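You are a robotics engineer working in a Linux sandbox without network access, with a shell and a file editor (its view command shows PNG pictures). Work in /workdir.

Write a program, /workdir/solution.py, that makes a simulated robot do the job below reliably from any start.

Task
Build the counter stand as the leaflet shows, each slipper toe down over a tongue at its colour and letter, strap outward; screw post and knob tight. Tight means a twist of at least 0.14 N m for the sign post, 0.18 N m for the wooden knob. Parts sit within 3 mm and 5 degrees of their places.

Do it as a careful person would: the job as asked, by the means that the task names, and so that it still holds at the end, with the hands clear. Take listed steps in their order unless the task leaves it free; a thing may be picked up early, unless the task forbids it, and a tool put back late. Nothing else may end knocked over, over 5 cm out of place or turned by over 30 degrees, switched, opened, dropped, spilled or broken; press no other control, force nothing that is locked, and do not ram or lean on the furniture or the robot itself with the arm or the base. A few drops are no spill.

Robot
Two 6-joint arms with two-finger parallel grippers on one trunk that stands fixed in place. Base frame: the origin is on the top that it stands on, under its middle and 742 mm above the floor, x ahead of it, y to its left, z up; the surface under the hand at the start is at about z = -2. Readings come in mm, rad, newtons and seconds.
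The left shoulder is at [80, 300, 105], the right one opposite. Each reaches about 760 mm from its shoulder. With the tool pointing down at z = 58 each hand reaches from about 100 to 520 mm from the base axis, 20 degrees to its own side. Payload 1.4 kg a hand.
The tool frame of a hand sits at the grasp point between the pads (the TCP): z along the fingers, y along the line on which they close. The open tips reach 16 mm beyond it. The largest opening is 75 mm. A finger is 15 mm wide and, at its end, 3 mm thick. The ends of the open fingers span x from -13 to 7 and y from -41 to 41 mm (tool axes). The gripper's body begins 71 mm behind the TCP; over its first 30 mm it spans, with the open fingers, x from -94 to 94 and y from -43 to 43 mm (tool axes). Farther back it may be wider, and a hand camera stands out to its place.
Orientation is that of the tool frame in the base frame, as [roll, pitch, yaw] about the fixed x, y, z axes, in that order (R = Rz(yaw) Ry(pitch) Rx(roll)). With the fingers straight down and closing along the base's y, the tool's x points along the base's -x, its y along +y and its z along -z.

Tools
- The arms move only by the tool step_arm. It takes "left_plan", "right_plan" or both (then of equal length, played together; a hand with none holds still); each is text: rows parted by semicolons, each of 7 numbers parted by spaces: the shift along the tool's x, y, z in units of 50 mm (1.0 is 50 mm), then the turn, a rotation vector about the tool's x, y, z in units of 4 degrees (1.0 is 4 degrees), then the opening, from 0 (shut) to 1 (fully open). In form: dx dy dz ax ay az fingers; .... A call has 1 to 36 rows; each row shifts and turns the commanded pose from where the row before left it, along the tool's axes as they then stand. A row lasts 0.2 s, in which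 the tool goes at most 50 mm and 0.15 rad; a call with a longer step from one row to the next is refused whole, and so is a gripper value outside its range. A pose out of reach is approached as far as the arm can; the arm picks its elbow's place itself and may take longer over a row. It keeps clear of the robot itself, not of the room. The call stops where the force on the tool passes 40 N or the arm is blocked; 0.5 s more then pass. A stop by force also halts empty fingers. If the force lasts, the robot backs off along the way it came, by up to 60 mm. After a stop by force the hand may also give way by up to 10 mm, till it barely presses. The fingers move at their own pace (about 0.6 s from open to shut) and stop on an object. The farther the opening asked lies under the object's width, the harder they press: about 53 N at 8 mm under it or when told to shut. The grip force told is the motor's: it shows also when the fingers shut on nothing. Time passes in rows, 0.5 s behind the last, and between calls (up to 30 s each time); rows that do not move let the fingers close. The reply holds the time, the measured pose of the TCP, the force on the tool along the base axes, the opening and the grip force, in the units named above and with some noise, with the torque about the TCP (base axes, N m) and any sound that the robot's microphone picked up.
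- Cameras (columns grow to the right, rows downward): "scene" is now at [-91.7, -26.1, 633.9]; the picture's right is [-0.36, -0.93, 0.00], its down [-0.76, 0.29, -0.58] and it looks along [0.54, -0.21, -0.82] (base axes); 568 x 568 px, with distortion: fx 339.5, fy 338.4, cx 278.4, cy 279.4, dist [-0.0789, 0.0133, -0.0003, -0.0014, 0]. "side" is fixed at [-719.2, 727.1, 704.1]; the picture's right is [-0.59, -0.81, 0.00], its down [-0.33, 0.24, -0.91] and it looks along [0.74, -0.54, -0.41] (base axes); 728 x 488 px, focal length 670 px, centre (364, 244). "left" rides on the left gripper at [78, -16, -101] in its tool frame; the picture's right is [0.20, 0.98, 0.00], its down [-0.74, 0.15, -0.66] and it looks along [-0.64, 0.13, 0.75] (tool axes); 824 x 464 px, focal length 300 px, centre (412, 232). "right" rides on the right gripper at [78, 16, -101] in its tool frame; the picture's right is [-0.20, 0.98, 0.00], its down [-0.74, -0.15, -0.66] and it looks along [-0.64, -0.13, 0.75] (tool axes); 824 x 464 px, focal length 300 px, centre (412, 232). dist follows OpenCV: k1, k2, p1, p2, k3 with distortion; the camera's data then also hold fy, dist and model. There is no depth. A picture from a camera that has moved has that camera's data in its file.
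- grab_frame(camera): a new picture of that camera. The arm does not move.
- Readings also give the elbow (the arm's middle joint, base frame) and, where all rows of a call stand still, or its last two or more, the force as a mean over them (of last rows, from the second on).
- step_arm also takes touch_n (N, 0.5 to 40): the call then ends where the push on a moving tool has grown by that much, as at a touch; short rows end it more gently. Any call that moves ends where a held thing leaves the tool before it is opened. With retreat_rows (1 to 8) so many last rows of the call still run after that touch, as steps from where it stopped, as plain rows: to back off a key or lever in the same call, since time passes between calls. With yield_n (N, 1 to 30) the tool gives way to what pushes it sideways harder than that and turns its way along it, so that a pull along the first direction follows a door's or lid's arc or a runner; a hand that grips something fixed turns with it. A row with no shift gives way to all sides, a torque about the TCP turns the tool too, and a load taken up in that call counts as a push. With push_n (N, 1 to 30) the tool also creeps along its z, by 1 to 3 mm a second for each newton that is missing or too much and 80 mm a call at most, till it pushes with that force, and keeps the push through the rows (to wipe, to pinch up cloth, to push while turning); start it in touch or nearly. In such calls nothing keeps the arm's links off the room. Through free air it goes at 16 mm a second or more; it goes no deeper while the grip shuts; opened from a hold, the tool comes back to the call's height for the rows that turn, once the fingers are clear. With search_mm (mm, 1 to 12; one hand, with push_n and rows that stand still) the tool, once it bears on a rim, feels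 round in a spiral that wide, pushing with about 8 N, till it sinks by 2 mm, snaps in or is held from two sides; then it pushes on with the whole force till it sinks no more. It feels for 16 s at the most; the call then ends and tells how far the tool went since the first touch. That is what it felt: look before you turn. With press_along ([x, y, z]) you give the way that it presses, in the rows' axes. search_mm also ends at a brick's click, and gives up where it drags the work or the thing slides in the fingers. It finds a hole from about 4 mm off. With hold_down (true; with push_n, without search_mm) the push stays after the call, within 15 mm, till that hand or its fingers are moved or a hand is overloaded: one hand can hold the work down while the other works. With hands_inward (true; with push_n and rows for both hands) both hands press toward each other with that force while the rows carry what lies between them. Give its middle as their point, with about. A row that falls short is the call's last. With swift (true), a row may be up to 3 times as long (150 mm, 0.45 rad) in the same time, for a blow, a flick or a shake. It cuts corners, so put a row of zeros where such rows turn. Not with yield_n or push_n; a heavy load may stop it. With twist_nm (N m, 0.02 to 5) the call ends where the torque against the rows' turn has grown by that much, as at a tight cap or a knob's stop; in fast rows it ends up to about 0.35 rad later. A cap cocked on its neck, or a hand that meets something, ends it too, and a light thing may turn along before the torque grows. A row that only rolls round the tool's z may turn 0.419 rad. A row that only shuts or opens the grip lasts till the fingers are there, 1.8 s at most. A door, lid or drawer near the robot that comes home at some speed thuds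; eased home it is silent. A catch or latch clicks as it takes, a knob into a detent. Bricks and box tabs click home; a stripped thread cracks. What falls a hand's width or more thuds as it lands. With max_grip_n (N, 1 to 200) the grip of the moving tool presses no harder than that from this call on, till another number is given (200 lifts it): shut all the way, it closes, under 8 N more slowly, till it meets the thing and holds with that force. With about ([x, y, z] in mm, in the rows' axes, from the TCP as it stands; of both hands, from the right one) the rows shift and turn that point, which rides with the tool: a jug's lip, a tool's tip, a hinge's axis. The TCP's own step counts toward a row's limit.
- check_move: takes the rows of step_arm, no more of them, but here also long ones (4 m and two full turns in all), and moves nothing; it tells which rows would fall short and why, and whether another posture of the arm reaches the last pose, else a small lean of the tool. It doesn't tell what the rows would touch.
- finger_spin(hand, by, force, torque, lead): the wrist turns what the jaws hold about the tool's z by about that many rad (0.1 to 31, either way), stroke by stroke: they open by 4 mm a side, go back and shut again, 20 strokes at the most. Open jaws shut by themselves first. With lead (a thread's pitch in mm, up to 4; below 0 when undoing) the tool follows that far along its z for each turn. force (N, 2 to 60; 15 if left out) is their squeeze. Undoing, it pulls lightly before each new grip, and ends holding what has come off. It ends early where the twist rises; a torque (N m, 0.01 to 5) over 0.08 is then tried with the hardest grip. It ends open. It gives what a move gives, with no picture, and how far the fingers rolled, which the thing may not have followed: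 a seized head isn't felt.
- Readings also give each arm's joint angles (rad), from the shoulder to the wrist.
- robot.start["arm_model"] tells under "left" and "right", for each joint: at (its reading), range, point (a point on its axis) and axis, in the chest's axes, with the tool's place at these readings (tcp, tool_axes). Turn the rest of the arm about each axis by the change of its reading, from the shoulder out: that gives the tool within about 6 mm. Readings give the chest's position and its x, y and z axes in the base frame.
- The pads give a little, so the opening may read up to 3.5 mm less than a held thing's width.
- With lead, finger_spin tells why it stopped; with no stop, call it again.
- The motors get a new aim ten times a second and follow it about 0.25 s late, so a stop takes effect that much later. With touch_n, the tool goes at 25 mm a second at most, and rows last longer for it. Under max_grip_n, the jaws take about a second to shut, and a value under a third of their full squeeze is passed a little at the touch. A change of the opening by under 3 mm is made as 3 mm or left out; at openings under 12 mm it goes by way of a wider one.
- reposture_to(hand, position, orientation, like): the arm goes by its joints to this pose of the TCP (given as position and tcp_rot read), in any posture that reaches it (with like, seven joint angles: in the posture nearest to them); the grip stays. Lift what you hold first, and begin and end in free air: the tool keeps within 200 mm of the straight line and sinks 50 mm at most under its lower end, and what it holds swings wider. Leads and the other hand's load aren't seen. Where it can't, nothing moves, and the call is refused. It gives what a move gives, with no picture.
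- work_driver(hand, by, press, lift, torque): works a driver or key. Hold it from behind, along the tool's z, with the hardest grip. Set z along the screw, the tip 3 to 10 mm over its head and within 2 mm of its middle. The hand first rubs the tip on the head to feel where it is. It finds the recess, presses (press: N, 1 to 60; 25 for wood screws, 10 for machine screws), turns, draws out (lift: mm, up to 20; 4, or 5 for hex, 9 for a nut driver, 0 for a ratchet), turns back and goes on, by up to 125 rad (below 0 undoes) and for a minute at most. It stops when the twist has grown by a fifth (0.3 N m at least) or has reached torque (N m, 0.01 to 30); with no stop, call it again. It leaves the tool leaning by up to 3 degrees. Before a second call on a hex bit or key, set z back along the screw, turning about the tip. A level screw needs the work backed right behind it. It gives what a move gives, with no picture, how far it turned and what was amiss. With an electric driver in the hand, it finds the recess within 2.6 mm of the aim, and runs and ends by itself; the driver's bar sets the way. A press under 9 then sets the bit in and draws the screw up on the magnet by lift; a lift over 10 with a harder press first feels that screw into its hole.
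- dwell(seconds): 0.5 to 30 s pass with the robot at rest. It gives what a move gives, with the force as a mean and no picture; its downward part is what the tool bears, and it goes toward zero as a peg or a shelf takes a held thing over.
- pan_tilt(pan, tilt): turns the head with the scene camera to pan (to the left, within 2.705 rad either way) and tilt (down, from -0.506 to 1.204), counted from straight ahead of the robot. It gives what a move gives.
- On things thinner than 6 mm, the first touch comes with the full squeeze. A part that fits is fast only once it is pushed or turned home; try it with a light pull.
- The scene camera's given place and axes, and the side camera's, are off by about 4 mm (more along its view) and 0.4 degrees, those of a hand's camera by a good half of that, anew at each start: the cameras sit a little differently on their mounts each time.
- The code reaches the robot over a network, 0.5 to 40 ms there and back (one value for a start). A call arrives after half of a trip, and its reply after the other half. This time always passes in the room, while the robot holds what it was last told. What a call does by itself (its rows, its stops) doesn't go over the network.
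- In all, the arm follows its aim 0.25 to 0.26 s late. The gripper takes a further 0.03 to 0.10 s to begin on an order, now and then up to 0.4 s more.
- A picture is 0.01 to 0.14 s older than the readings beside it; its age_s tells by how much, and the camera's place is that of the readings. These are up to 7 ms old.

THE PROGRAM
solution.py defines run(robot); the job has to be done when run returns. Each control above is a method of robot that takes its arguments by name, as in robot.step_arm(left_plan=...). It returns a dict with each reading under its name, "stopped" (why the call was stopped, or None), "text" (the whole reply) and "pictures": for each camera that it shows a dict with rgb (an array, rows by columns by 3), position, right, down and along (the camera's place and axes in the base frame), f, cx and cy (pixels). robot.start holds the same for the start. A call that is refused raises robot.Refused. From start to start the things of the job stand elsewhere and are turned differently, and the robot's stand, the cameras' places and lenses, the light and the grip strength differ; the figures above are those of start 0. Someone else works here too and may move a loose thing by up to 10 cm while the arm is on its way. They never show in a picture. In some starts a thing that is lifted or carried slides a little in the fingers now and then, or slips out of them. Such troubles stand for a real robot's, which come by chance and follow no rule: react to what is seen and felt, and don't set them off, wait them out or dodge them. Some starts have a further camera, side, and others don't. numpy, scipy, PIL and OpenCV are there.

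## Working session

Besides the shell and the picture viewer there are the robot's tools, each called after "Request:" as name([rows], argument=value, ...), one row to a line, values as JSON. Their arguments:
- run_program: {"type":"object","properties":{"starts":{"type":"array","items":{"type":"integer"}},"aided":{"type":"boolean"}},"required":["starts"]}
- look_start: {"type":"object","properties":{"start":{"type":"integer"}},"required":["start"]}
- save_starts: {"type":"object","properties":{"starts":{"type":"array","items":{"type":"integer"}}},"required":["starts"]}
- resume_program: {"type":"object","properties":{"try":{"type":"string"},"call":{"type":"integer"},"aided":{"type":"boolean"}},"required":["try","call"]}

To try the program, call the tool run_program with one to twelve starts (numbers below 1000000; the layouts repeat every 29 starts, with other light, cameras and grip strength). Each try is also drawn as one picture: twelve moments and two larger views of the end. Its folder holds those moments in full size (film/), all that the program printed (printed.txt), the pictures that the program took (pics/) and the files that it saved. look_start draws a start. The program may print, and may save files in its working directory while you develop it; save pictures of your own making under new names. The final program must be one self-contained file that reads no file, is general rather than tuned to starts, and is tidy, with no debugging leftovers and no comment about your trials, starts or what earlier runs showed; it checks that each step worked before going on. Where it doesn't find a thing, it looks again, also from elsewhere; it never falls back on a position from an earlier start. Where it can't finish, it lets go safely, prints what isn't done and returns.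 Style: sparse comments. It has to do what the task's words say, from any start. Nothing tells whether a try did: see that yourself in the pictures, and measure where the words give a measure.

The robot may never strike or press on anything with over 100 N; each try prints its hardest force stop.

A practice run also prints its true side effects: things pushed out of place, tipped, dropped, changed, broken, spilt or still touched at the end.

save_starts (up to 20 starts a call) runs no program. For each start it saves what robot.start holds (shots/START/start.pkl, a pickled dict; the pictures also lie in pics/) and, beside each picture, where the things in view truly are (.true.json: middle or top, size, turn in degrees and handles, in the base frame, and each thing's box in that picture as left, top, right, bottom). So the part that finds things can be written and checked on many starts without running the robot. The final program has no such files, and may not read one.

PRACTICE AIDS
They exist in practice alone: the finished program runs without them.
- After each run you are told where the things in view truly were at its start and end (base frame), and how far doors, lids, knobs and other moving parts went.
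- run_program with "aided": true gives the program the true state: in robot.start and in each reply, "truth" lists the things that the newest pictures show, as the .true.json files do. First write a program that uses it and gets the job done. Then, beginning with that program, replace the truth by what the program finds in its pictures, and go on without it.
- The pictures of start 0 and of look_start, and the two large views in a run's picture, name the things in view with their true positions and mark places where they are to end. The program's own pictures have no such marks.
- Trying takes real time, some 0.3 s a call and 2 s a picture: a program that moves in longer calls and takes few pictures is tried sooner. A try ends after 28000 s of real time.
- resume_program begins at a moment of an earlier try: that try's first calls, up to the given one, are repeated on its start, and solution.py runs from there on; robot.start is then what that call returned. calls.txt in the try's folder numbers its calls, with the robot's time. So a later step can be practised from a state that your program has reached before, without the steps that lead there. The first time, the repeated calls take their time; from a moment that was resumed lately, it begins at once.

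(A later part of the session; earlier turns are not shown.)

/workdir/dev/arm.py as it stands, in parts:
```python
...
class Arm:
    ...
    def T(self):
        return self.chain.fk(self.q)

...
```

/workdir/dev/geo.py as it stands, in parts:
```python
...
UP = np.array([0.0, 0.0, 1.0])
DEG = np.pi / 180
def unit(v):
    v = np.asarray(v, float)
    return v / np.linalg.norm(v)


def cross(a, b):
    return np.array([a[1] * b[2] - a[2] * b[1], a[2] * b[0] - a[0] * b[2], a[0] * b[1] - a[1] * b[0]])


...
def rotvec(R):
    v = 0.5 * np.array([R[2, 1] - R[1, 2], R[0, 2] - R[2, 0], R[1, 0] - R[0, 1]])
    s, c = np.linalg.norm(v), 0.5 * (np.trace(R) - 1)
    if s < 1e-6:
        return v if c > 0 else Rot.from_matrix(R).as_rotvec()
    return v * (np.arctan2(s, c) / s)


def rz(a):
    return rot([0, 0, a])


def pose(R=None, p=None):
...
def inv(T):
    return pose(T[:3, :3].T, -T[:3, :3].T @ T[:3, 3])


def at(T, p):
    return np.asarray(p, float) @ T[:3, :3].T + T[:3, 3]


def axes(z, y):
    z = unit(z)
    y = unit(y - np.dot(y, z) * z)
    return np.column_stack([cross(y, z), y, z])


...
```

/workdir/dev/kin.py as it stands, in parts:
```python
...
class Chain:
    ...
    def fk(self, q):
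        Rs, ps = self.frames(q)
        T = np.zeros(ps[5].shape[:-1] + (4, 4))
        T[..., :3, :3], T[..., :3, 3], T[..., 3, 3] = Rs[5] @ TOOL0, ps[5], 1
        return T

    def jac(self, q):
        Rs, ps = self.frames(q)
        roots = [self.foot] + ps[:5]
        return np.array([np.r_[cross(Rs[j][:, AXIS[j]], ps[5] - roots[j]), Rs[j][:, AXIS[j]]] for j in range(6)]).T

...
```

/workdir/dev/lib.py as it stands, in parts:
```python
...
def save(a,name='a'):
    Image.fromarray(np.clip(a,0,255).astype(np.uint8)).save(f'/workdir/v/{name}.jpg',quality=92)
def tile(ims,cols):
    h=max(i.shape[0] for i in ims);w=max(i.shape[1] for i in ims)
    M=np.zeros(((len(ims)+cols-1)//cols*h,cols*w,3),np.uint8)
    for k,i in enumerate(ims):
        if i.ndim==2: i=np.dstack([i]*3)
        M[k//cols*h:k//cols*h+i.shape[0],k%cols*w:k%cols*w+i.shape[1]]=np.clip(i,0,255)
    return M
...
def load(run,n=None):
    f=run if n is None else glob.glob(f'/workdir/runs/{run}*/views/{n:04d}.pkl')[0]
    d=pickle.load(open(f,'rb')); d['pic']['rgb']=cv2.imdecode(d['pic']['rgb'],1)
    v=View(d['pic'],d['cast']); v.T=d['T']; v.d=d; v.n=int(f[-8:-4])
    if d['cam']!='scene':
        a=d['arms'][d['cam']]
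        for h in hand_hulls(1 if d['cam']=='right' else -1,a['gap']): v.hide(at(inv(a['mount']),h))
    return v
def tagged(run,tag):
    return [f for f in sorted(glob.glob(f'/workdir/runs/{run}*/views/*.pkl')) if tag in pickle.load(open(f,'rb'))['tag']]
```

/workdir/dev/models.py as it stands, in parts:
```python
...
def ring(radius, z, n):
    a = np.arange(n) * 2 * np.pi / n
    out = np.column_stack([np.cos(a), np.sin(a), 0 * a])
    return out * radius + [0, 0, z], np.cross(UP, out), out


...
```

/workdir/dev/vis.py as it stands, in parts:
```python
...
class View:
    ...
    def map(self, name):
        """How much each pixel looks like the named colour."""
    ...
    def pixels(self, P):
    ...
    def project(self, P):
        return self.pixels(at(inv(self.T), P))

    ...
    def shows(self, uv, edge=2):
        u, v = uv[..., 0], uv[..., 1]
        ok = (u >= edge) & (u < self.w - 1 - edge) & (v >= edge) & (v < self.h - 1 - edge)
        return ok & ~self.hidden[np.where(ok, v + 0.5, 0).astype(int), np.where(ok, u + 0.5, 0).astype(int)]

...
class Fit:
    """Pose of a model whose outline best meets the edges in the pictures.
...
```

View /workdir/v/a.jpg

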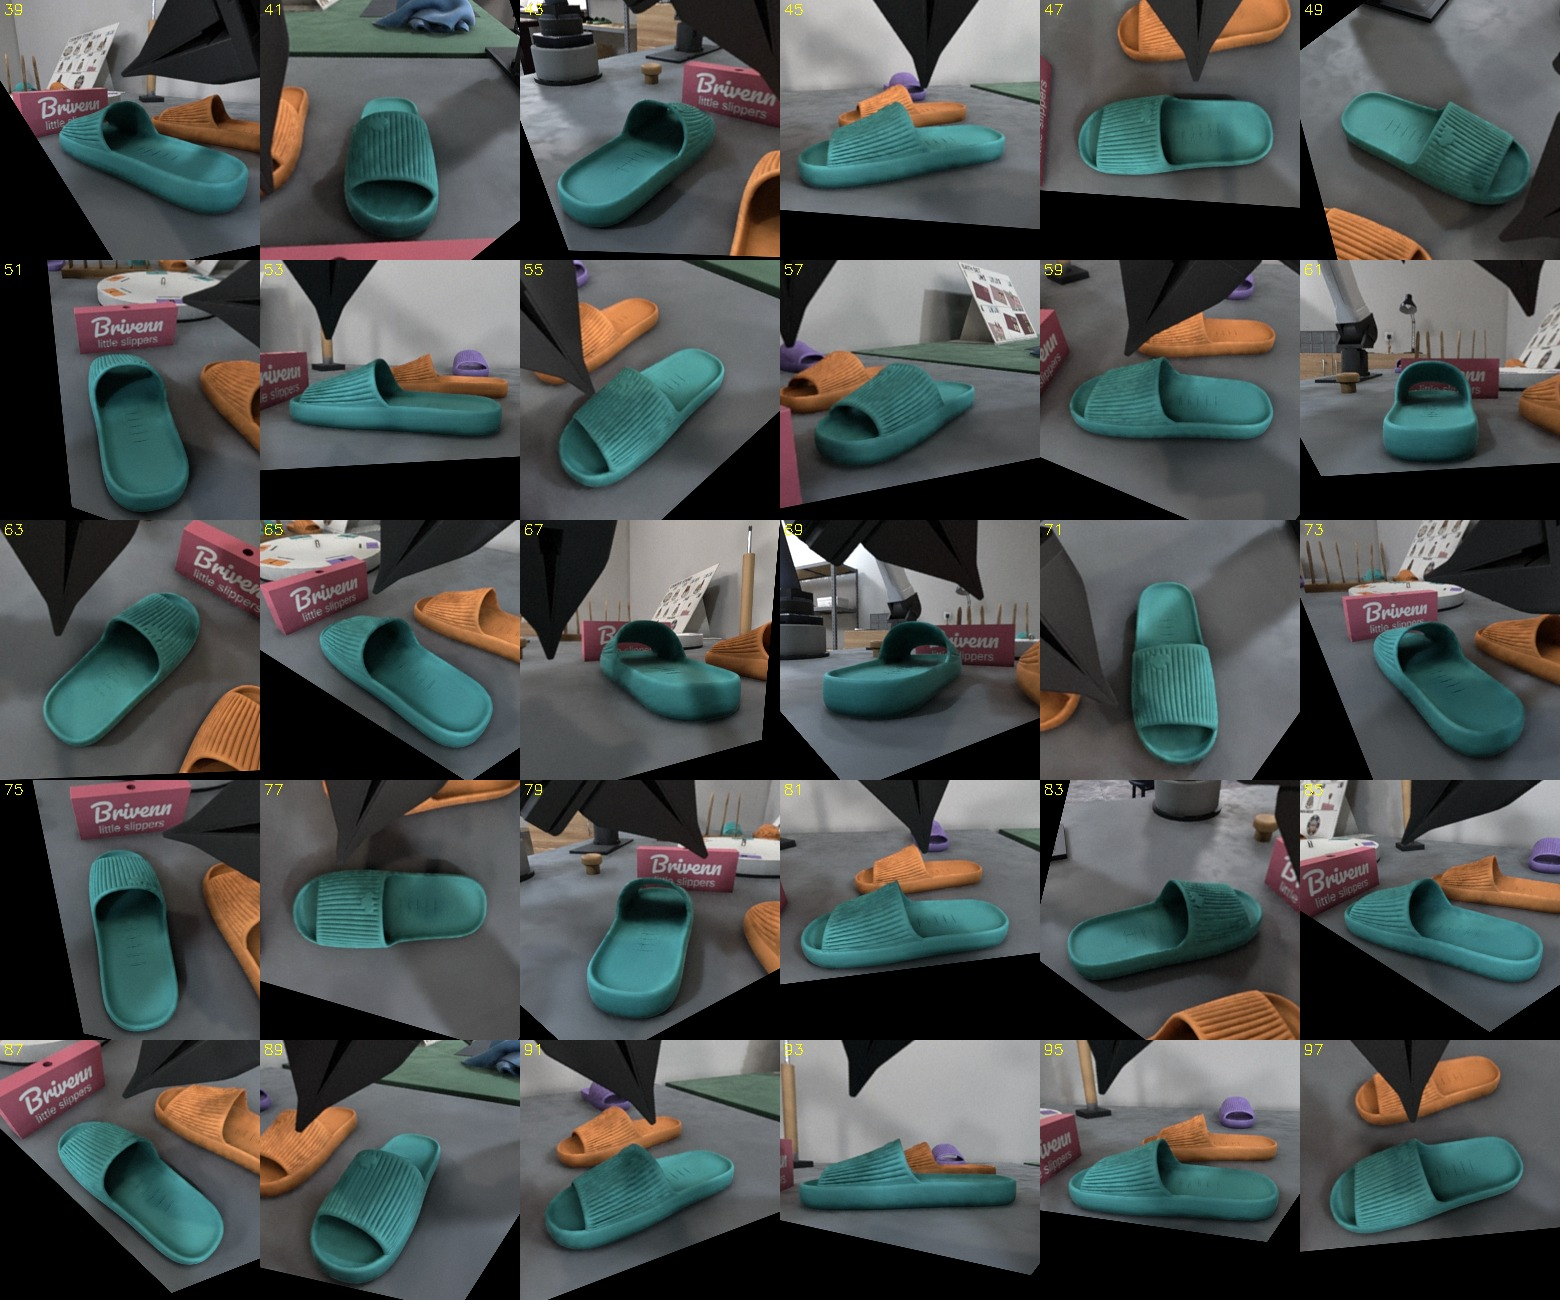

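View /workdir/runs/008_start20/film.png

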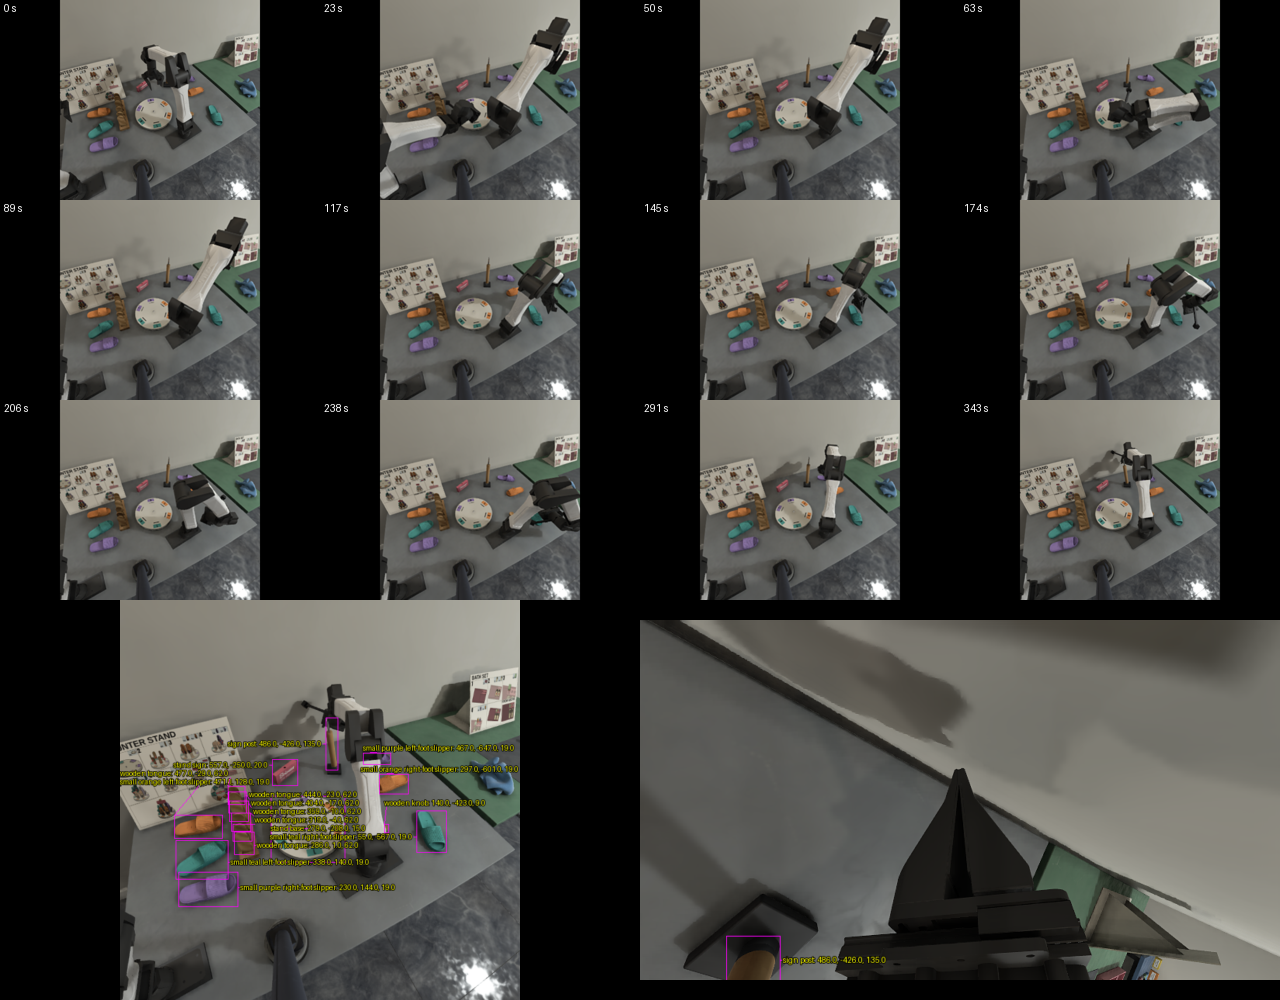

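```bash
cd /workdir/dev && cat >> lib.py <<'E'
def sends(run):
    f=open(glob.glob(f'/workdir/runs/{run}*/sends.pkl')[0],'rb'); S=[]
    while True:
        try: S.append(pickle.load(f))
        except EOFError: return S
E
cat > s3.py <<'E'
from lib import *
np.set_printoptions(precision=1)
S=sends('008_start18')
kp=np.array([80,80,80,10,10,10.])
for s in S[-60:-20]+S[20:60:3]:
    c=Chain(s['arm']); J=c.jac(s['reading']); J[:3]/=1000
    tau=-J.T@np.r_[s['F'],s['M']]
    lag=(s['aim']-s['reading'])*1000
    D=c.fk(s['aim']); E=c.fk(s['reading']+tau/kp)
    print(s['n'],s['arm'][0],len(s['aims']),lag,tau/kp*1000,lag-tau/kp*1000,(D-E)[:3,3],rotvec(D[:3,:3]@E[:3,:3].T)*1000)
print(S[-1]['text'])
S=sends('008_start20')
for s in S:
    if 'out of reach' in s['text']: print(s['n'],np.round(s['aims'].min(0),2).tolist(),np.round(s['aims'].max(0),2).tolist(),(s['aim']-s['reading'])*1000)
E
python3 s3.py | sed 's/  */ /g'
```

```text
123 r 34 [ -3.8 14.9 -11. 15.2 8.3 -10.7] [ -0.4 -1.9 -4.2 -34.5 1.2 -9.4] [-3.3 16.8 -6.7 49.7 7.1 -1.3] [-10.6 -1.4 -9.9] [ 2.2 59.6 -0.6]
125 r 12 [ -6.2 -10. 1.9 -13.1 11.3 6.4] [ 1.5 -8.9 7.3 18.7 25.5 3.9] [ -7.8 -1.1 -5.4 -31.8 -14.1 2.5] [ 5.8 -6.7 8.6] [ -9.7 -36.1 -20.9]
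127 r 13 [ 2.1 16.4 2.8 7.8 -11.2 -0.4] [ 15.6 7.5 -9.5 -45.5 63.9 -3.4] [-13.6 8.9 12.3 53.3 -75. 3. ] [-13. -21.4 -10.3] [-69. 53.2 -71.7]
129 r 27 [ -3.7 15.3 -1.6 -1.4 -10.5 5.1] [-16.1 10.9 22. 129.7 -30.5 -19.6] [ 12.4 4.3 -23.6 -131.1 20. 24.7] [30.8 17.3 11.6] [ 65. -158.2 1.6]
131 r 15 [ -4.1 -12.8 7.6 -13.5 5.3 -6. ] [ 2.1 4. 17.8 82.3 16.3 -24.8] [ -6.2 -16.9 -10.2 -95.8 -11. 18.8] [21.1 -6.9 25.9] [ -8.6 -119.2 -27.3]
133 r 18 [ 2.1 -9.9 1.1 3.5 -9.9 -4.8] [ -1.3 -7.6 -10.6 -28.9 -10.1 -7.5] [ 3.4 -2.3 11.7 32.3 0.3 2.7] [-1.1 5.7 -9.2] [39.9 12.4 2.2]
134 l 28 [-10.3 1.9 10.3 -15.6 -7.3 1.4] [ -8.5 3.2 10.9 49.8 -39.9 -13.4] [ -1.8 -1.3 -0.6 -65.4 32.6 14.8] [ 10.3 -11.7 4.4] [-56.9 -62.5 8.8]
137 l 38 [ -3.2 9.3 -7.7 9.9 -11. 7.1] [ -2.2 -3.2 -7.9 -28.1 -22.8 -3.7] [-1.1 12.5 0.2 38. 11.8 10.9] [-3.1 9.7 0.3] [ 49.6 18.2 -15.6]
139 l 18 [-6.4 -7.7 5.9 -2.8 8.9 -5.9] [ -3.3 3.1 8.2 29.3 -15.2 -0.1] [ -3.1 -10.8 -2.3 -32.1 24.2 -5.8] [ 4.8 -5.7 9.5] [-42.6 -25.1 18.2]
141 l 28 [ 2.8 8. -7.9 16.1 -11.3 10.5] [ 6.7 -1.8 -10.5 -55.3 13. 10.3] [ -4. 9.8 2.6 71.3 -24.3 0.2] [-13.3 11.7 -5.9] [57.1 65.5 -9.1]
143 l 15 [ -5.3 7.6 -10.2 9.1 10.1 -12.8] [ -0.1 -5.5 -15.7 -75.1 -2. -4.8] [-5.2 13.1 5.5 84.1 12.1 -8. ] [-5.8 22.7 -2.9] [103.1 14.5 3.7]
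145 l 15 [ 2.8 -6. 11.3 -12.7 -9.8 -4.6] [ 2.8 6.5 19.5 79.9 9.1 4.4] [ -0. -12.5 -8.2 -92.6 -18.9 -8.9] [ 3.4 -18.6 23. ] [-111.7 -23.7 -10.8]
147 l 18 [-0.8 2.4 10.4 8.2 -8.7 -1. ] [ 5.9 7.2 9.8 34.3 32. -2.6] [ -6.7 -4.8 0.6 -26.1 -40.8 1.6] [-6. -5.4 7.3] [-41.6 8.7 -35.9]
150 l 41 [ -3.9 6.6 -9.3 -6.2 -12.6 4.5] [ 1.1 -0.5 -9.1 -60.1 -25.4 -3.5] [-5. 7. -0.2 53.9 12.7 8.1] [-8.5 8.8 2.6] [ 44.9 36.9 -17.7]
152 l 23 [ 7.5 -8.4 -8.1 5.8 0.1 5.6] [-1.5 1.2 3.9 20.8 -5. -7.1] [ 9.1 -9.6 -12. -15. 5.2 12.7] [-3.2 1.5 8.5] [39.2 -0.6 5.8]
153 l 26 [-5.5 9.2 2.5 -2.2 10.2 2.3] [ -9.7 -0.9 -6.8 -39.5 -5.5 4.4] [ 4.1 10.1 9.3 37.2 15.7 -2.2] [-5.8 8.3 -3.6] [45.3 35.4 7. ]
155 l 7 [ -5.5 13.1 3.5 -3.1 -6.6 -10.7] [ 3.6 6.2 5.3 -1.3 -19.3 -10.1] [-9.2 6.9 -1.8 -1.8 12.7 -0.6] [ 0.5 -2.7 -0.3] [12.1 -4.9 -8.1]
156 l 7 [ -4.9 12.7 7.3 -6.5 -8.3 -10.9] [ -4.3 5.1 4.2 -5.1 -33.8 -11.5] [-0.6 7.6 3.1 -1.4 25.5 0.6] [ 1.3 2.4 -0.1] [26.4 -6.9 0.1]
157 l 7 [ -3.8 12.2 6.8 -8.8 -10.5 -3. ] [ -2. 8.9 6.7 -7.5 -39.2 -15.1] [-1.7 3.3 0.1 -1.3 28.7 12.1] [2.3 1.8 2.6] [ 28.9 -9.7 -10.5]
158 l 7 [ -4.1 12.9 5.8 -2.2 -10.3 -8.5] [ -2. 10.7 6.1 -14.4 -42.2 -9.2] [-2.1 2.1 -0.3 12.1 31.9 0.7] [-0. 3.6 3.5] [34.3 -6.8 -1. ]
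160 l 7 [ -4. 10.9 5.5 -3.1 -6.8 -10.3] [ 3.1 6.1 4.9 -6.9 -19.4 -16.3] [-7.1 4.8 0.6 3.8 12.6 6. ] [-0.4 -1. -0.1] [ 17.8 2.9 -11.4]
161 l 7 [-4.9 12.3 4. -3.5 -9.6 -9.2] [ -6.6 7.9 5.1 -11.3 -47.8 -9.9] [ 1.8 4.4 -1.2 7.8 38.2 0.7] [1.7 5. 3.7] [ 37.8 -12.9 3. ]
162 l 7 [ -4.5 11.9 5. -4.2 -10.8 -4.8] [ -3.4 9.1 7.4 -2.4 -41.9 -12.1] [-1.1 2.8 -2.3 -1.8 31.1 7.3] [2.9 2. 3.6] [ 27.1 -15.9 -5.9]
163 l 7 [ -4.4 10.6 7.5 -3.9 -9.4 -12.7] [ -2. 7.2 4.5 -13.9 -34.9 -10.3] [-2.4 3.4 3. 10. 25.5 -2.4] [-0.9 3.1 1.4] [29.5 -2.4 0.9]
165 l 10 [ -6.8 -13.9 9.5 -1.6 -2.4 -0.8] [ 6.4 1.8 12.7 48.2 31.1 -7.9] [-13.2 -15.7 -3.3 -49.8 -33.5 7.1] [ 4.9 -13.7 11.6] [-51.1 -44.6 -43.5]
167 l 7 [ -5.6 -3.7 6. 3.5 -6.8 -11.3] [ -3.1 5.1 10.5 31.4 -25.3 -14.6] [ -2.4 -8.8 -4.5 -27.9 18.4 3.3] [ 4.4 -0.8 10. ] [-12. -40.7 10. ]
168 l 7 [ -3.9 -0. 8. -6.4 -10.2 -8.6] [ -1.8 8.4 13.8 41.5 -24.5 -16.9] [ -2.2 -8.5 -5.8 -47.9 14.3 8.4] [ 7. -3.3 13.6] [-22.3 -56.9 4.1]
169 l 7 [-2. -0.2 9.3 -4.6 -5.9 -6.8] [ 0.1 7.1 7.6 14.2 -22.2 -12.8] [ -2.1 -7.4 1.7 -18.8 16.3 6.1] [2.1 0.6 5.7] [ -1.3 -26.6 7.4]
170 l 7 [-4.3 -2.9 8.2 -0.9 -7.5 -4.6] [ -4.6 8. 9.1 22. -43. -15.8] [ 0.3 -10.9 -0.9 -22.8 35.5 11.1] [3.8 3.6 9.6] [ 6.5 -42.6 21.8]
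172 l 7 [-1.6 -3.1 7.1 0.6 -9.5 -8.3] [ -2.7 9.8 16.9 56.3 -29.6 -15.2] [ 1.1 -12.9 -9.9 -55.7 20.1 6.9] [ 9.4 -2.9 17.7] [-30.2 -72.1 12.4]
173 l 7 [-1.4 0.8 7.8 -3.2 -6.5 -7.9] [ 0.7 8.1 11.2 31.1 -18.2 -16.9] [ -2.1 -7.3 -3.4 -34.3 11.7 8.9] [ 4.9 -2.2 10. ] [-13.2 -42.1 1.9]
174 l 7 [-2.3 1.2 9.1 -7.2 -7.9 -6.2] [ -5.5 6.8 7. 17.1 -42.9 -11.9] [ 3.2 -5.6 2.1 -24.3 35. 5.7] [3.4 4.8 7. ] [ 5.7 -35.9 27.6]
175 l 7 [ -0. -5.3 11.2 -4.6 -10.3 -6.4] [ 0.1 7.7 9.3 26.7 -22.2 -8.5] [ -0.1 -13. 1.9 -31.2 12. 2.1] [ 3.5 -0.5 8.7] [-17. -38.9 8.1]
177 l 31 [ 12.9 -3.1 -14.2 21.8 -16.1 0.1] [ 5.3 -1.9 -6.8 -19.8 -0.5 -15.5] [ 7.6 -1.2 -7.4 41.6 -15.5 15.6] [-5.2 -1.1 -0.4] [-11.1 20.4 -11.4]
179 l 7 [ -0.3 4.9 10.8 -8.4 -12.4 -6.7] [-5.8 4.6 6.9 15.2 -3.7 4.6] [ 5.5 0.4 3.9 -23.6 -8.7 -11.4] [2.7 1.5 2.3] [ -8.3 -15. 6.9]
180 l 7 [ 2. 4.2 9.4 -6.8 -10.9 1.2] [-4.1 5.3 10.8 31.2 3.9 8. ] [ 6.1 -1.1 -1.4 -38. -14.8 -6.8] [4.8 1.6 6.7] [ -4. -38.8 1. ]
181 l 7 [ 0.3 -3.5 13.3 -11.2 -7.8 -6.5] [ -3.5 -0.6 0.3 6.6 -14.4 -4.2] [ 3.8 -2.9 13. -17.7 6.6 -2.3] [ 0.7 1.9 -2.7] [ 5.6 -4.7 9.3]
182 l 7 [ -0.8 6.7 10. -6.9 -12. -5.5] [-4.2 8.2 8.7 11.9 13. 2.1] [ 3.4 -1.4 1.3 -18.8 -25. -7.6] [ 1.1 -1.3 4.9] [-18.1 -20. -7.9]
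184 l 7 [ 0.4 3. 7.9 -2.8 -8.6 -2.1] [-2. 3.4 4.4 5.9 3. 0.4] [ 2.4 -0.4 3.5 -8.7 -11.5 -2.5] [ 0.1 -0.5 1.2] [-8.6 -6.7 -3.4]
185 l 7 [ 0.5 -0.5 14.9 -13.8 -10.4 -7.1] [-3.7 4.8 7.7 16.3 3.7 8.7] [ 4.2 -5.3 7.1 -30.1 -14.1 -15.8] [2.3 0.5 4. ] [-12.8 -22.4 4.9]
42 r 33 [ -5. -5.7 5.4 -7.8 -7.7 -15.5] [ 0. 2.1 13.8 68.9 -9.4 6.5] [ -5. -7.8 -8.4 -76.7 1.7 -22. ] [19.1 6.3 13.7] [ 33.4 -100. 12.1]
48 r 25 [ 1. 15.9 2.6 14.9 -7.9 -11.7] [ 0.8 4.3 4.1 11.7 2.7 -3.8] [ 0.2 11.6 -1.5 3.2 -10.6 -7.8] [ 1.2 -1. -2.5] [-18. -0.2 9.3]
54 r 12 [-3.1 12.5 -9. 8.5 6.7 6.7] [ -1.3 -5.9 -20. -107.3 -2.7 14.2] [ -1.8 18.3 11. 115.7 9.3 -7.4] [-19.5 -24.7 -1.8] [-111.6 96.2 4.4]
60 r 19 [-0.5 5.3 9.5 2. 5.1 -4. ] [-0.2 2.3 4.2 13.2 -2.3 1.2] [ -0.3 3. 5.3 -11.1 7.4 -5.2] [-0.1 0.8 -0.5] [ 3.3 -7.1 6.8]
66 r 17 [-1.3 7.9 10.7 4.9 -5.9 -5.6] [ -0.5 4.8 10.4 36.6 -25.5 6.7] [ -0.8 3. 0.3 -31.7 19.6 -12.3] [4.6 5.1 3. ] [ 29.8 -26.7 14.3]
72 r 20 [ -1. 7.7 14.5 -10.8 12.6 10.7] [ -2.5 3.3 3.7 -2.6 -18.8 -4.1] [ 1.5 4.4 10.8 -8.2 31.3 14.7] [-1.3 2.1 2.7] [ 28.3 22.6 -10.3]
78 r 27 [ 2.1 -0.8 10.6 -17.9 -2.4 -4.9] [ 1.2 0.7 6.7 30.6 5.4 -2.9] [ 1. -1.5 3.9 -48.5 -7.8 -2. ] [6.7 2.4 7.5] [ 16.6 -44.5 -3.9]
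84 r 19 [ -1.8 -6.6 9.8 -12.4 6.2 7.9] [ 1.3 3.6 13.2 53. 9.5 -0.1] [ -3.1 -10.2 -3.5 -65.5 -3.3 8. ] [11.5 4.1 12.5] [ 33.2 -67.2 -10. ]
90 r 14 [-2.1 11.7 7.6 6.2 -9.8 -8.5] [ -2.7 3.2 0.3 -13.4 -17.5 -3. ] [ 0.6 8.6 7.3 19.6 7.7 -5.5] [-4.2 -5.5 -1.9] [-31.2 24.9 2. ]
96 r 10 [ -3.4 12.9 -12.9 12.4 5. 11.6] [ -1.6 -6.4 -17.1 -75.4 4.8 14.3] [-1.8 19.4 4.3 87.9 0.2 -2.6] [-17.3 -15.4 -7.2] [-72.4 85.1 0.9]
101 r 26 [-3.4 17.2 -6. 2.7 10.7 -7.1] [-13.7 1.2 -10.1 -61.3 -41.7 -11. ] [10.4 16. 4.1 64. 52.4 3.9] [-15.8 13.7 -15. ] [45.8 85.6 40.6]
109 r 36 [ 4.6 -14.7 4.6 -7.4 -9.2 -7.4] [ 4.1 -1.4 13.7 57.4 -1. 5.2] [ 0.5 -13.3 -9.1 -64.8 -8.2 -12.6] [13.4 1.5 22.5] [ 1.5 -88.9 3.1]
115 r 27 [-0.6 14.9 1.6 8.4 -6.8 -7.6] [ -1.5 19. 7.2 51. -20.2 1.6] [ 0.9 -4.1 -5.6 -42.6 13.4 -9.3] [ 6. 1.8 13.7] [ -9.5 -56. 16.3]
121 r 22 [ -4.1 17.5 4.7 -20.7 10. 1.9] [-0.3 15. 10.6 44.8 10.5 -0.7] [ -3.8 2.6 -5.9 -65.5 -0.5 2.6] [ 4.7 -0.1 13.7] [ 27.4 -65.5 -4.6]
time_s: 504.4
left_position: [232.9, 259.1, 120.2]
left_tcp_rot: [-2.714, -0.174, -2.433]
left_contact_force: [-0.7, 1.6, 2.0]
left_torque: [0.07, 0.06, -0.06]
left_finger_gap: 0.0
left_finger_force: 40.4
left_joint angles: [-0.304, -0.321, 0.0, 2.211, 1.23, 1.112, 0.449]
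left_elbow: [0.1, 281.0, 356.0]
right_position: [143.3, -514.8, 348.1]
right_tcp_rot: [3.063, 0.96, 1.836]
right_contact_force: [0.4, -0.3, -2.7]
right_torque: [-0.04, -0.09, 0.01]
right_finger_gap: 0.0
right_finger_force: 38.6
right_joint angles: [-1.211, -0.518, 0.0, 1.492, 1.204, 1.571, 0.054]
right_elbow: [20.9, -196.1, 333.9]
left joints allow a turn about the tool's z of: [2.793, -1.745]
chest position: [0.1, -0.2, 105.2]
chest axes: [[1.0, 0.0, 0.0], [0.0, 1.0, 0.0], [0.0, 0.0, 1.0]]
head pan, tilt: [0.428, 0.902]
63 [-2.16, -0.53, 2.04, 0.48, -0.54, -0.69] [-1.17, 0.13, 2.66, 1.38, 1.16, 1.61] [-91. -24.7 46.1 -38.3 61.3 -61.2]
124 [-0.81, 0.75, 0.45, 0.62, -0.68, -1.49] [-0.52, 1.03, 1.19, 1.28, 0.64, 1.91] [ 44.6 27.7 143.9 227.5 -622.4 896.9]
126 [-0.55, 0.84, 0.34, 0.84, -0.52, -1.28] [-0.48, 0.99, 0.99, 1.03, -0.08, 0.95] [ 82.7 -171.7 699.2 -222.8 -468.3 -2289. ]
```

```bash
cd /workdir/dev
cat > s4.py <<'E'
from lib import *
V=[load(f) for f in tagged('008_start18','teal right')]
T=pose(rz(1*DEG),[258,-113,-6.5])
xs=np.arange(-40,40.1,1);ys=np.arange(-88,88.1,1);zs=np.arange(-4,54.1,1)
G=np.stack(np.meshgrid(xs,ys,zs,indexing='ij'),-1); P=at(T,G.reshape(-1,3)); miss=np.zeros(len(P))
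for v in V:
    uv=v.project(P); ok=v.shows(uv); m=v.map('teal')
    u=np.where(ok[:,None],uv,0).round().astype(int)
    miss+=ok&(m[u[:,1],u[:,0]]<.5)
H=(miss<=1).reshape(G.shape[:3]); np.save('/tmp/H.npy',H)
print(G[H].min(0),G[H].max(0))
z=lambda a:cv2.resize(a.astype(np.float32),None,fx=4,fy=4,interpolation=cv2.INTER_NEAREST)
top=z((H*zs).max(2)*5); side=z(H.sum(0).T[::-1]*4)
sec=[cv2.resize((H[:,int(y+88)].T[::-1]*255).astype(np.float32),None,fx=2,fy=2,interpolation=0) for y in (-75,-60,-40,-20,-8,0,10,25,40,55,65,75)]
save(np.vstack([tile([top],1),tile([side],1),np.pad(tile(sec,4),((0,0),(0,708-648),(0,0)))]))
E
python3 s4.py
```

```text
[-32. -80.  -4.] [32. 80. 45.]
```

View /workdir/v/a.jpg

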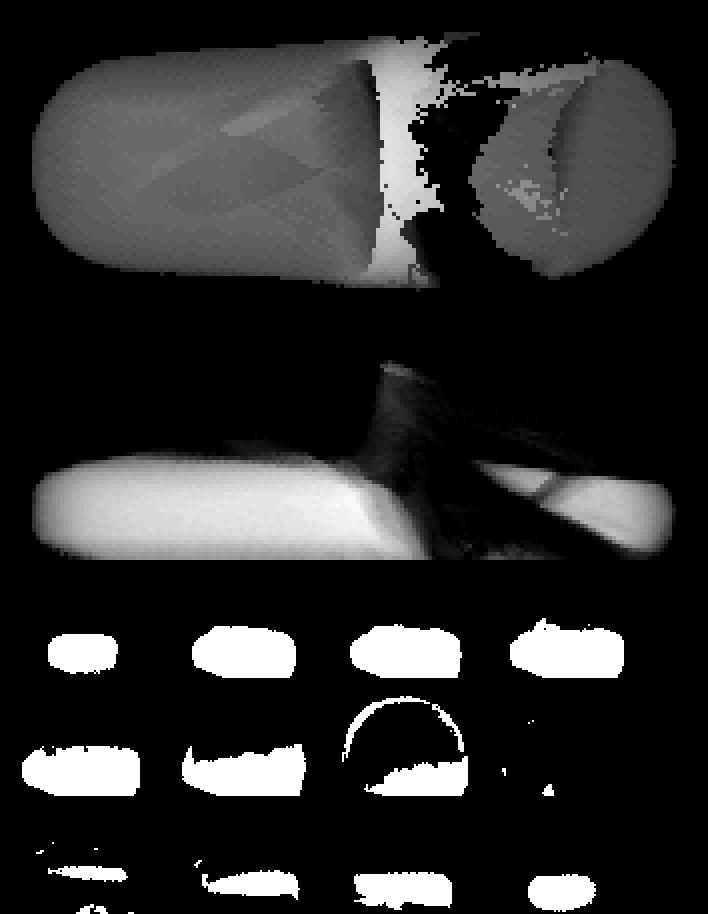

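```bash
cd /workdir/dev && sed -i "s/T=pose(rz(1\*DEG),\[258,-113,-6.5\])/T=pose(rz(1*DEG),[258,-113,V[0].d['base'][2,3]-28]); print(T[2,3])/; s/m=v.map('teal')/m=ndimage.binary_fill_holes(v.map('teal')>.5)/" s4.py && cat >> s4.py <<'E'
for y in (-79,-75,-70,-60,-40,-20,-8,0,5,10,15,25,40,50,55,60,65,70,75,79):
    S=H[:,int(y+88)]
    print(y,' '.join('%d:%d..%d'%(z,xs[S[:,z+4]].min(),xs[S[:,z+4]].max()) for z in (1,4,9,14,17,20,23,27,31,35,39,43,46) if S[:,z+4].any()),'top',zs[S.any(0)].max())
E
python3 s4.py
```

```text
-9.083236828872671
[-32. -80.  -4.] [32. 80. 48.]
-79 4:-6..9 9:-9..11 14:-9..11 17:-4..7 top 17.0
-75 1:-7..13 4:-13..16 9:-16..17 14:-16..18 17:-14..16 20:-8..9 top 20.0
-70 1:-12..19 4:-19..21 9:-21..22 14:-21..22 17:-19..21 20:-16..17 top 22.0
-60 1:-16..24 4:-24..25 9:-25..26 14:-24..26 17:-22..25 20:-19..21 23:-14..10 top 24.0
-40 1:-18..26 4:-25..27 9:-27..28 14:-27..27 17:-24..26 20:-20..23 23:-15..15 27:-4..-4 top 27.0
-20 1:-18..26 4:-25..28 9:-28..28 14:-28..28 17:-26..28 20:-22..25 23:-17..16 27:-13..-1 top 28.0
-8 1:-19..27 4:-27..29 9:-29..29 14:-29..29 17:-27..29 20:-24..27 23:-21..17 27:-14..3 31:-11..-9 top 31.0
0 1:-20..29 4:-27..29 9:-30..30 14:-30..31 17:-29..30 20:-28..29 23:-26..29 27:-24..27 31:-19..13 35:-3..3 top 36.0
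5 1:-20..28 4:-28..30 9:-30..30 14:-31..31 17:-30..30 20:-29..30 23:-28..29 27:-28..28 31:-26..27 35:-24..25 39:-20..20 43:-8..-4 top 43.0
10 1:-21..29 4:-28..31 9:-31..31 14:-31..31 17:-31..31 20:-31..30 23:-30..29 27:-29..28 31:-28..27 35:-26..24 39:-23..21 43:-18..16 46:-10..9 top 48.0
15 1:-22..30 4:-29..31 9:-31..31 14:-32..31 17:-32..31 20:-31..30 23:-31..29 27:-30..28 31:-28..26 35:-26..23 39:-22..19 43:-13..14 top 45.0
25 1:-23..30 4:-30..31 9:-32..32 14:-32..31 17:-32..31 20:-31..30 23:-31..29 27:-29..27 31:-26..24 35:-23..18 39:-14..12 top 42.0
40 1:-22..30 4:-30..30 9:-31..31 14:-32..31 17:-31..30 20:-31..29 23:-30..27 27:-26..24 31:-23..18 35:-8..10 top 36.0
50 1:-22..29 4:-29..29 9:-30..29 14:-30..29 17:-30..28 20:-29..26 23:-27..24 27:-24..19 31:-14..10 top 32.0
55 1:-22..28 4:-28..28 9:-29..27 14:-29..27 17:-29..26 20:-28..24 23:-26..21 27:-21..15 top 30.0
60 1:-21..25 4:-27..26 9:-28..25 14:-28..25 17:-28..23 20:-26..18 23:-23..14 27:-12..-1 top 27.0
65 1:-20..22 4:-25..23 9:-26..23 14:-26..22 17:-25..21 20:-22..16 23:-13..9 top 25.0
70 1:-17..18 4:-22..19 9:-24..19 14:-23..18 17:-21..16 20:-18..11 top 21.0
75 1:-12..6 4:-17..12 9:-19..14 14:-18..11 17:-14..8 top 19.0
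79 4:-10..1 9:-13..6 14:-9..1 top 15.0
```

View /workdir/v/a.jpg

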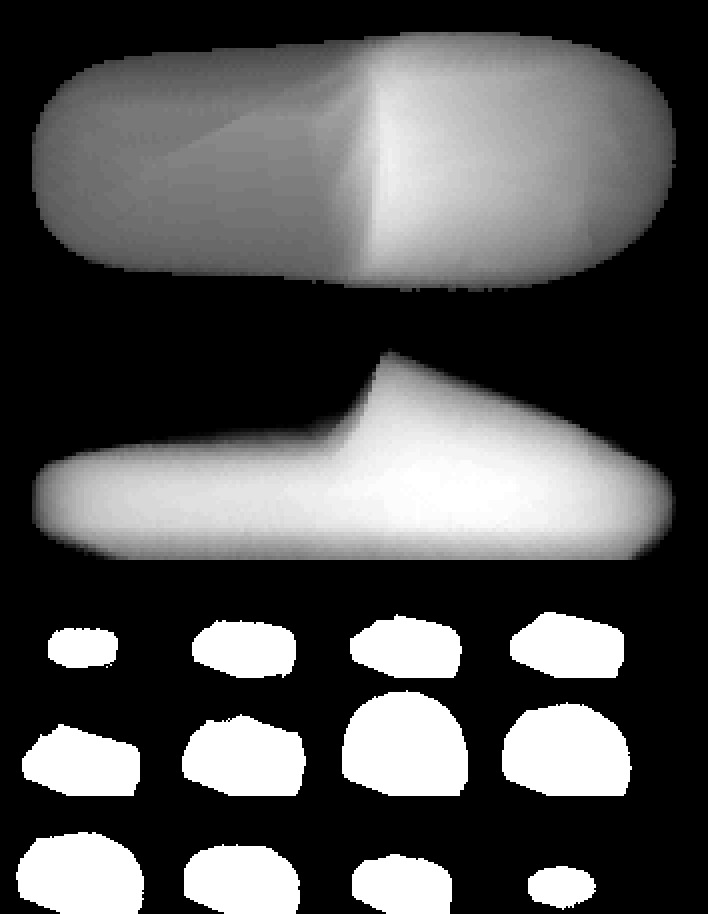

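```bash
cd /workdir/dev && cat >> models.py <<'E'


def silhouette(pieces, step=2.5):
    """Outline function of a union of convex pieces, each a colour and its corner points."""
    def outline(eye):
        rims = []
        for colour, P in pieces:
            z = unit(P.mean(0) - eye)
            C = (P - eye) @ axes(z, np.roll(z, 1) * [1, -1, 0.5] + 0.01)
            flat = (C[:, :2] / np.maximum(C[:, 2:], 1)).astype(np.float32)
            loop = P[cv2.convexHull(flat, returnPoints=False)[:, 0]]
            side = np.roll(loop, -1, 0) - loop
            out = np.cross(side, loop - eye)
            out /= np.linalg.norm(out, axis=1, keepdims=True) + 1e-12
            rims.append((colour, loop, side, out * -np.sign(out @ z)[:, None]))
        groups = []
        for k, (colour, loop, side, out) in enumerate(rims):
            length = np.linalg.norm(side, axis=1)
            ends = np.cumsum(length)
            s = np.arange(step / 2, ends[-1], step)
            i = np.searchsorted(ends, s)
            along = side[i] / length[i, None]
            P = loop[i] + side[i] - along * (ends[i] - s)[:, None]
            keep = np.ones(len(P), bool)
            for m, rim in enumerate(rims):
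                keep &= (m == k) | (((P - eye) @ rim[3].T).max(1) > (0.02 if m < k else -0.02))
            if colour and keep.any():
                groups.append((colour, P[keep], along[keep], out[i][keep]))
        return groups
    return outline


def lathe(profile, n=32):
    return np.vstack([ring(r, z, n)[0] for r, z in profile])


def smooth(points, closed):
    P = np.array(points, float)
    for _ in range(2):
        Q = np.roll(P, -1, 0)
        cut = np.stack([0.75 * P + 0.25 * Q, 0.25 * P + 0.75 * Q], 1).reshape(-1, P.shape[1])
        P = cut if closed else np.vstack([P[:1], cut[:-2], P[-1:]])
    return P
E
cat > s5.py <<'E'
from lib import *
V=[load(f) for f in tagged('008_start18','teal right')]
T=pose(rz(1*DEG),[258,-113,V[0].d['base'][2,3]-28])
SOLE=np.array([[-7,-81],[9,-81],[21,-74],[27,-58],[28,-32],[28.5,-12],[31.5,8],[32,28],[30,50],[23,67],[11,78],[-4,81.5],[-17,77],[-27,65],[-31.5,46],[-32.5,24],[-31,6],[-28.5,-12],[-27,-36],[-25.5,-58],[-20,-74]],float)
PROF=np.array([[3,0,0],[.8,3,3],[0,9,8],[.4,15,14],[2.5,20,18]],float)
STRAP=np.array([[[-30,-6,17],[-30,5,24],[-27,7,36],[-16,8,46],[0,9,49],[15,8,45],[26,6,35],[29,3,24],[29,-8,17]],
 [[-32,14,15],[-31,14,24],[-27,13,35],[-16,12,44],[0,12,47],[15,12,43],[25,13,34],[30,14,24],[31,14,15]],
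 [[-31,40,14],[-30,40,21],[-25,40,29],[-15,40,33],[0,40,35],[13,40,33],[22,40,28],[28,40,21],[30,40,14]],
 [[-26,62,15],[-25,62,20],[-21,61,25],[-12,60,27],[-2,59,28],[8,58,27],[18,57,24],[23,57,19],[25,57,15]]],float)
x0=np.r_[SOLE.ravel(),PROF.ravel(),STRAP.ravel()]
def split(x): return x[:SOLE.size].reshape(-1,2),x[SOLE.size:SOLE.size+PROF.size].reshape(-1,3),x[SOLE.size+PROF.size:].reshape(STRAP.shape)
def pieces(x):
    S,Pr,A=split(x); e=smooth(S,True); t=np.roll(e,-1,0)-np.roll(e,1,0); n=t[:,::-1]*[-1,1]/np.linalg.norm(t,axis=1,keepdims=True)
    sole=np.vstack([np.column_stack([e+n*i,np.interp(e[:,1],[-80,80],[a,b])]) for i,a,b in Pr])
    y=np.tile(smooth(SOLE,True)[:,1],len(Pr))
    return [sole[y<-4],sole[y>-16],np.vstack([smooth(a,False) for a in A])]
def sd(v,C,pcs,pts):
    D=[]
    for P in pcs:
        uv=v.pixels(at(C,P)); h=uv[cv2.convexHull(uv.astype(np.float32),returnPoints=False)[:,0]]
        e=np.roll(h,-1,0)-h; n=e[:,::-1]*[1,-1]/np.linalg.norm(e,axis=1,keepdims=True)
        D.append((pts@n.T-(h*n).sum(1)).max(1))
    return np.min(D,0)
if __name__=='__main__':
  x=x0.copy(); reg=np.r_[np.full(SOLE.size,.7),np.full(PROF.size,2.),np.full(STRAP.size,.7)]; reg[SOLE.size+1:SOLE.size+3]=10
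  for it in range(6):
    o=silhouette([('teal',p) for p in pieces(x)],1.5)
    F=[Fit(o,[(v,v.T)],T,[.25,.25,.25,.05,.05,.05] if it<2 else [.5,.5,.5,.08,.08,.08],(5,3,3)) for v in V]
    def res(x):
        p=pieces(x); return np.concatenate([sd(v,inv(v.T)@f.T,p,f.pairs[0][1]) for v,f in zip(V,F)])
    r=res(x); J=np.array([(res(x+d)-r)/.05 for d in np.eye(len(x))*.05]).T; w=1/(1+(r/1.)**2)
    x=x-np.linalg.solve(J.T@(J*w[:,None])+np.diag(reg**2+2),J.T@(w*r)+reg**2*(x-x0))
    print(it,np.median(np.abs(r)),np.mean([f.share for f in F]),np.mean([f.x for f in F],0)*[1,1,1,57,57,57],np.std([f.x for f in F],0)*[1,1,1,57,57,57])
  np.save('/workdir/dev/slip.npy',x)
  for a in split(x): print(np.round(a,1).tolist())
  P=np.vstack(pieces(x)); print(P.min(0),P.max(0))
  pickle.dump({v.n:f.T for v,f in zip(V,F)},open('/workdir/dev/slipT.pkl','wb'))
E
time python3 s5.py
```

```text
0 1.0058838948107791 0.5133819275998628 [ 0.1   0.08  0.16  0.    0.   -0.  ] [0.27 0.2  0.33 0.01 0.   0.01]
1 0.8511426595056122 0.5849734658408927 [ 0.11  0.08  0.16  0.    0.   -0.  ] [0.32 0.23 0.41 0.01 0.   0.01]
2 0.6292119875369906 0.6993058223669693 [ 0.26  0.09  0.21  0.01  0.   -0.01] [0.67 0.45 0.69 0.02 0.01 0.01]
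3 0.5486766869361759 0.745947762093834 [ 0.26  0.07  0.18  0.01  0.   -0.01] [0.72 0.5  0.75 0.02 0.01 0.01]
4 0.4863465749878859 0.7737844654696843 [ 0.26  0.07  0.16  0.01  0.   -0.01] [0.74 0.51 0.8  0.02 0.01 0.02]
5 0.432144934605617 0.7933074415117112 [ 0.27  0.08  0.14  0.    0.   -0.  ] [0.76 0.5  0.85 0.02 0.01 0.02]
[[-8.8, -81.1], [10.5, -80.6], [21.9, -73.2], [27.5, -59.0], [28.1, -32.0], [30.0, -12.2], [32.3, 7.9], [33.1, 27.9], [31.3, 50.9], [23.8, 67.4], [12.0, 78.0], [-3.6, 81.5], [-18.3, 77.7], [-28.7, 65.3], [-31.9, 46.8], [-32.4, 23.8], [-30.8, 5.6], [-27.8, -12.7], [-26.5, -36.2], [-26.8, -60.3], [-21.0, -73.6]]
[[3.7, 0.1, 0.3], [1.1, 3.5, 3.8], [0.2, 9.0, 8.2], [0.8, 16.3, 14.6], [2.5, 19.4, 17.4]]
[[[-28.7, -5.6, 17.0], [-29.2, 4.7, 23.6], [-26.8, 5.1, 36.4], [-16.5, 6.8, 46.7], [-0.0, 7.6, 49.2], [15.5, 7.6, 46.4], [27.2, 4.0, 35.2], [30.1, 2.1, 24.6], [29.9, -6.7, 16.2]], [[-30.8, 14.3, 15.0], [-30.4, 14.3, 23.8], [-26.4, 13.1, 35.1], [-16.3, 12.0, 43.9], [0.0, 12.0, 47.0], [15.2, 12.0, 43.1], [25.7, 13.5, 34.3], [30.7, 14.2, 24.2], [31.5, 14.0, 15.1]], [[-31.3, 40.3, 13.9], [-30.5, 41.4, 21.6], [-26.0, 40.6, 29.1], [-14.9, 39.9, 32.8], [-0.0, 40.0, 34.9], [13.7, 40.4, 33.6], [22.5, 40.8, 29.0], [29.8, 41.2, 21.4], [30.9, 40.2, 14.3]], [[-27.6, 61.6, 15.7], [-27.6, 60.7, 20.3], [-20.3, 61.1, 25.6], [-12.9, 59.6, 28.4], [-1.7, 57.1, 30.2], [8.3, 56.0, 29.1], [19.6, 55.2, 25.9], [24.4, 56.1, 20.0], [25.1, 56.9, 15.0]]]
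[-31.96 -80.71   0.06] [32.6  80.41 48.56]
real	0m10.675s
user	0m10.874s
sys	0m0.356s
```

```bash
cd /workdir/dev && sed -i "s/for it in range(6)/for it in range(16)/; s/\[.5,.5,.5,.08,.08,.08\],(5,3,3)/[1,1,1,.3,.3,.3],(6,4,3,3)/; s/reg\*\*2+2/reg**2+.5/" s5.py && python3 s5.py | tail -6 && cat > s6.py <<'E'
from s5 import *
x=np.load('slip.npy'); o=silhouette([('teal',p) for p in pieces(x)],1.5); Ts=pickle.load(open('slipT.pkl','rb'))
def crop2(v,T,c,R,size=520,o=None,marks=()):
    c=at(T,c); z=unit(c-v.T[:3,3]); A=axes(z,-UP)
    g=np.linspace(-R,R,size); X,Y=np.meshgrid(g,g)
    im=cv2.remap(v.rgb,*np.moveaxis(v.project(c+X[...,None]*A[:,0]+Y[...,None]*A[:,1]).astype(np.float32),-1,0),cv2.INTER_CUBIC)
    im=(255*np.clip(im/200,0,1)**.6).astype(np.uint8); d=np.linalg.norm(c-v.T[:3,3])
    def px(P):
        Q=(at(T,P)-v.T[:3,3])@A; return (Q[:,:2]/Q[:,2:]*d+R)/(2*R)*(size-1)
    if o:
        for gp in o(at(inv(T),v.T[:3,3])):
            for u in px(gp[1]): cv2.circle(im,tuple(u.round().astype(int)),1,(255,0,0),-1)
    for P,col in marks:
        for u in px(P): cv2.circle(im,tuple(u.round().astype(int)),1,col,-1)
    cv2.putText(im,str(v.n),(3,14),0,.5,(255,255,0))
    def ray(u,w): 
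        p=c+A[:,0]*(u/(size-1)*2*R-R)+A[:,1]*(w/(size-1)*2*R-R); e=at(inv(T),v.T[:3,3]); return e,unit(at(inv(T),p)-e)
    return im,ray
D={v.n:v for v in V}
if __name__=='__main__':
    save(tile([crop2(D[n],Ts[n],[0,45,22],48,o=o)[0] for n in (41,89,57,49,61,93,71,91,77)],3))
E
python3 s6.py
```

```text
14 0.28670461294163374 0.8782692289032307 [ 0.36  0.06  0.35  0.05  0.05 -0.02] [0.9  0.61 1.19 0.15 0.06 0.11]
15 0.2870540362857241 0.879604715351449 [ 0.36  0.06  0.34  0.05  0.05 -0.02] [0.9  0.61 1.19 0.15 0.06 0.11]
[[-10.2, -81.6], [10.9, -81.3], [22.9, -73.2], [28.2, -58.4], [28.7, -32.1], [30.5, -12.2], [32.9, 8.1], [33.6, 27.6], [31.8, 51.1], [24.4, 67.6], [12.6, 78.5], [-3.9, 82.4], [-20.0, 77.6], [-30.1, 64.2], [-32.6, 46.7], [-33.1, 23.7], [-31.2, 4.3], [-28.2, -14.7], [-27.2, -36.6], [-27.2, -60.7], [-21.8, -73.6]]
[[4.9, 0.1, 0.2], [1.7, 3.3, 3.6], [0.9, 8.7, 8.1], [1.3, 15.9, 14.4], [2.4, 18.5, 16.6]]
[[[-28.8, -5.1, 17.1], [-29.0, 4.6, 23.8], [-26.5, 4.4, 36.7], [-15.9, 6.8, 46.6], [0.2, 7.1, 48.5], [15.5, 7.6, 45.8], [26.9, 5.1, 35.5], [30.3, 2.2, 24.8], [30.0, -6.0, 16.8]], [[-30.7, 14.2, 15.0], [-30.3, 14.5, 24.1], [-26.6, 13.0, 34.7], [-16.0, 12.0, 44.0], [-0.0, 12.0, 46.9], [15.0, 12.0, 43.0], [25.4, 13.1, 34.1], [31.1, 14.3, 24.4], [30.8, 14.0, 15.0]], [[-31.5, 40.0, 14.1], [-30.3, 40.2, 21.4], [-25.9, 40.5, 29.4], [-15.1, 40.0, 33.1], [-0.0, 40.0, 35.0], [13.0, 40.0, 33.0], [22.2, 40.2, 28.2], [29.8, 40.9, 21.7], [31.1, 40.1, 14.4]], [[-27.2, 61.6, 14.9], [-28.0, 60.0, 20.2], [-21.4, 59.4, 26.2], [-12.4, 58.8, 28.3], [-2.0, 57.3, 29.4], [7.7, 56.1, 28.9], [18.2, 54.9, 26.4], [26.7, 54.8, 20.5], [25.6, 56.4, 15.5]]]
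[-32.05 -80.63   0.11] [32.51 80.49 48.  ]
```

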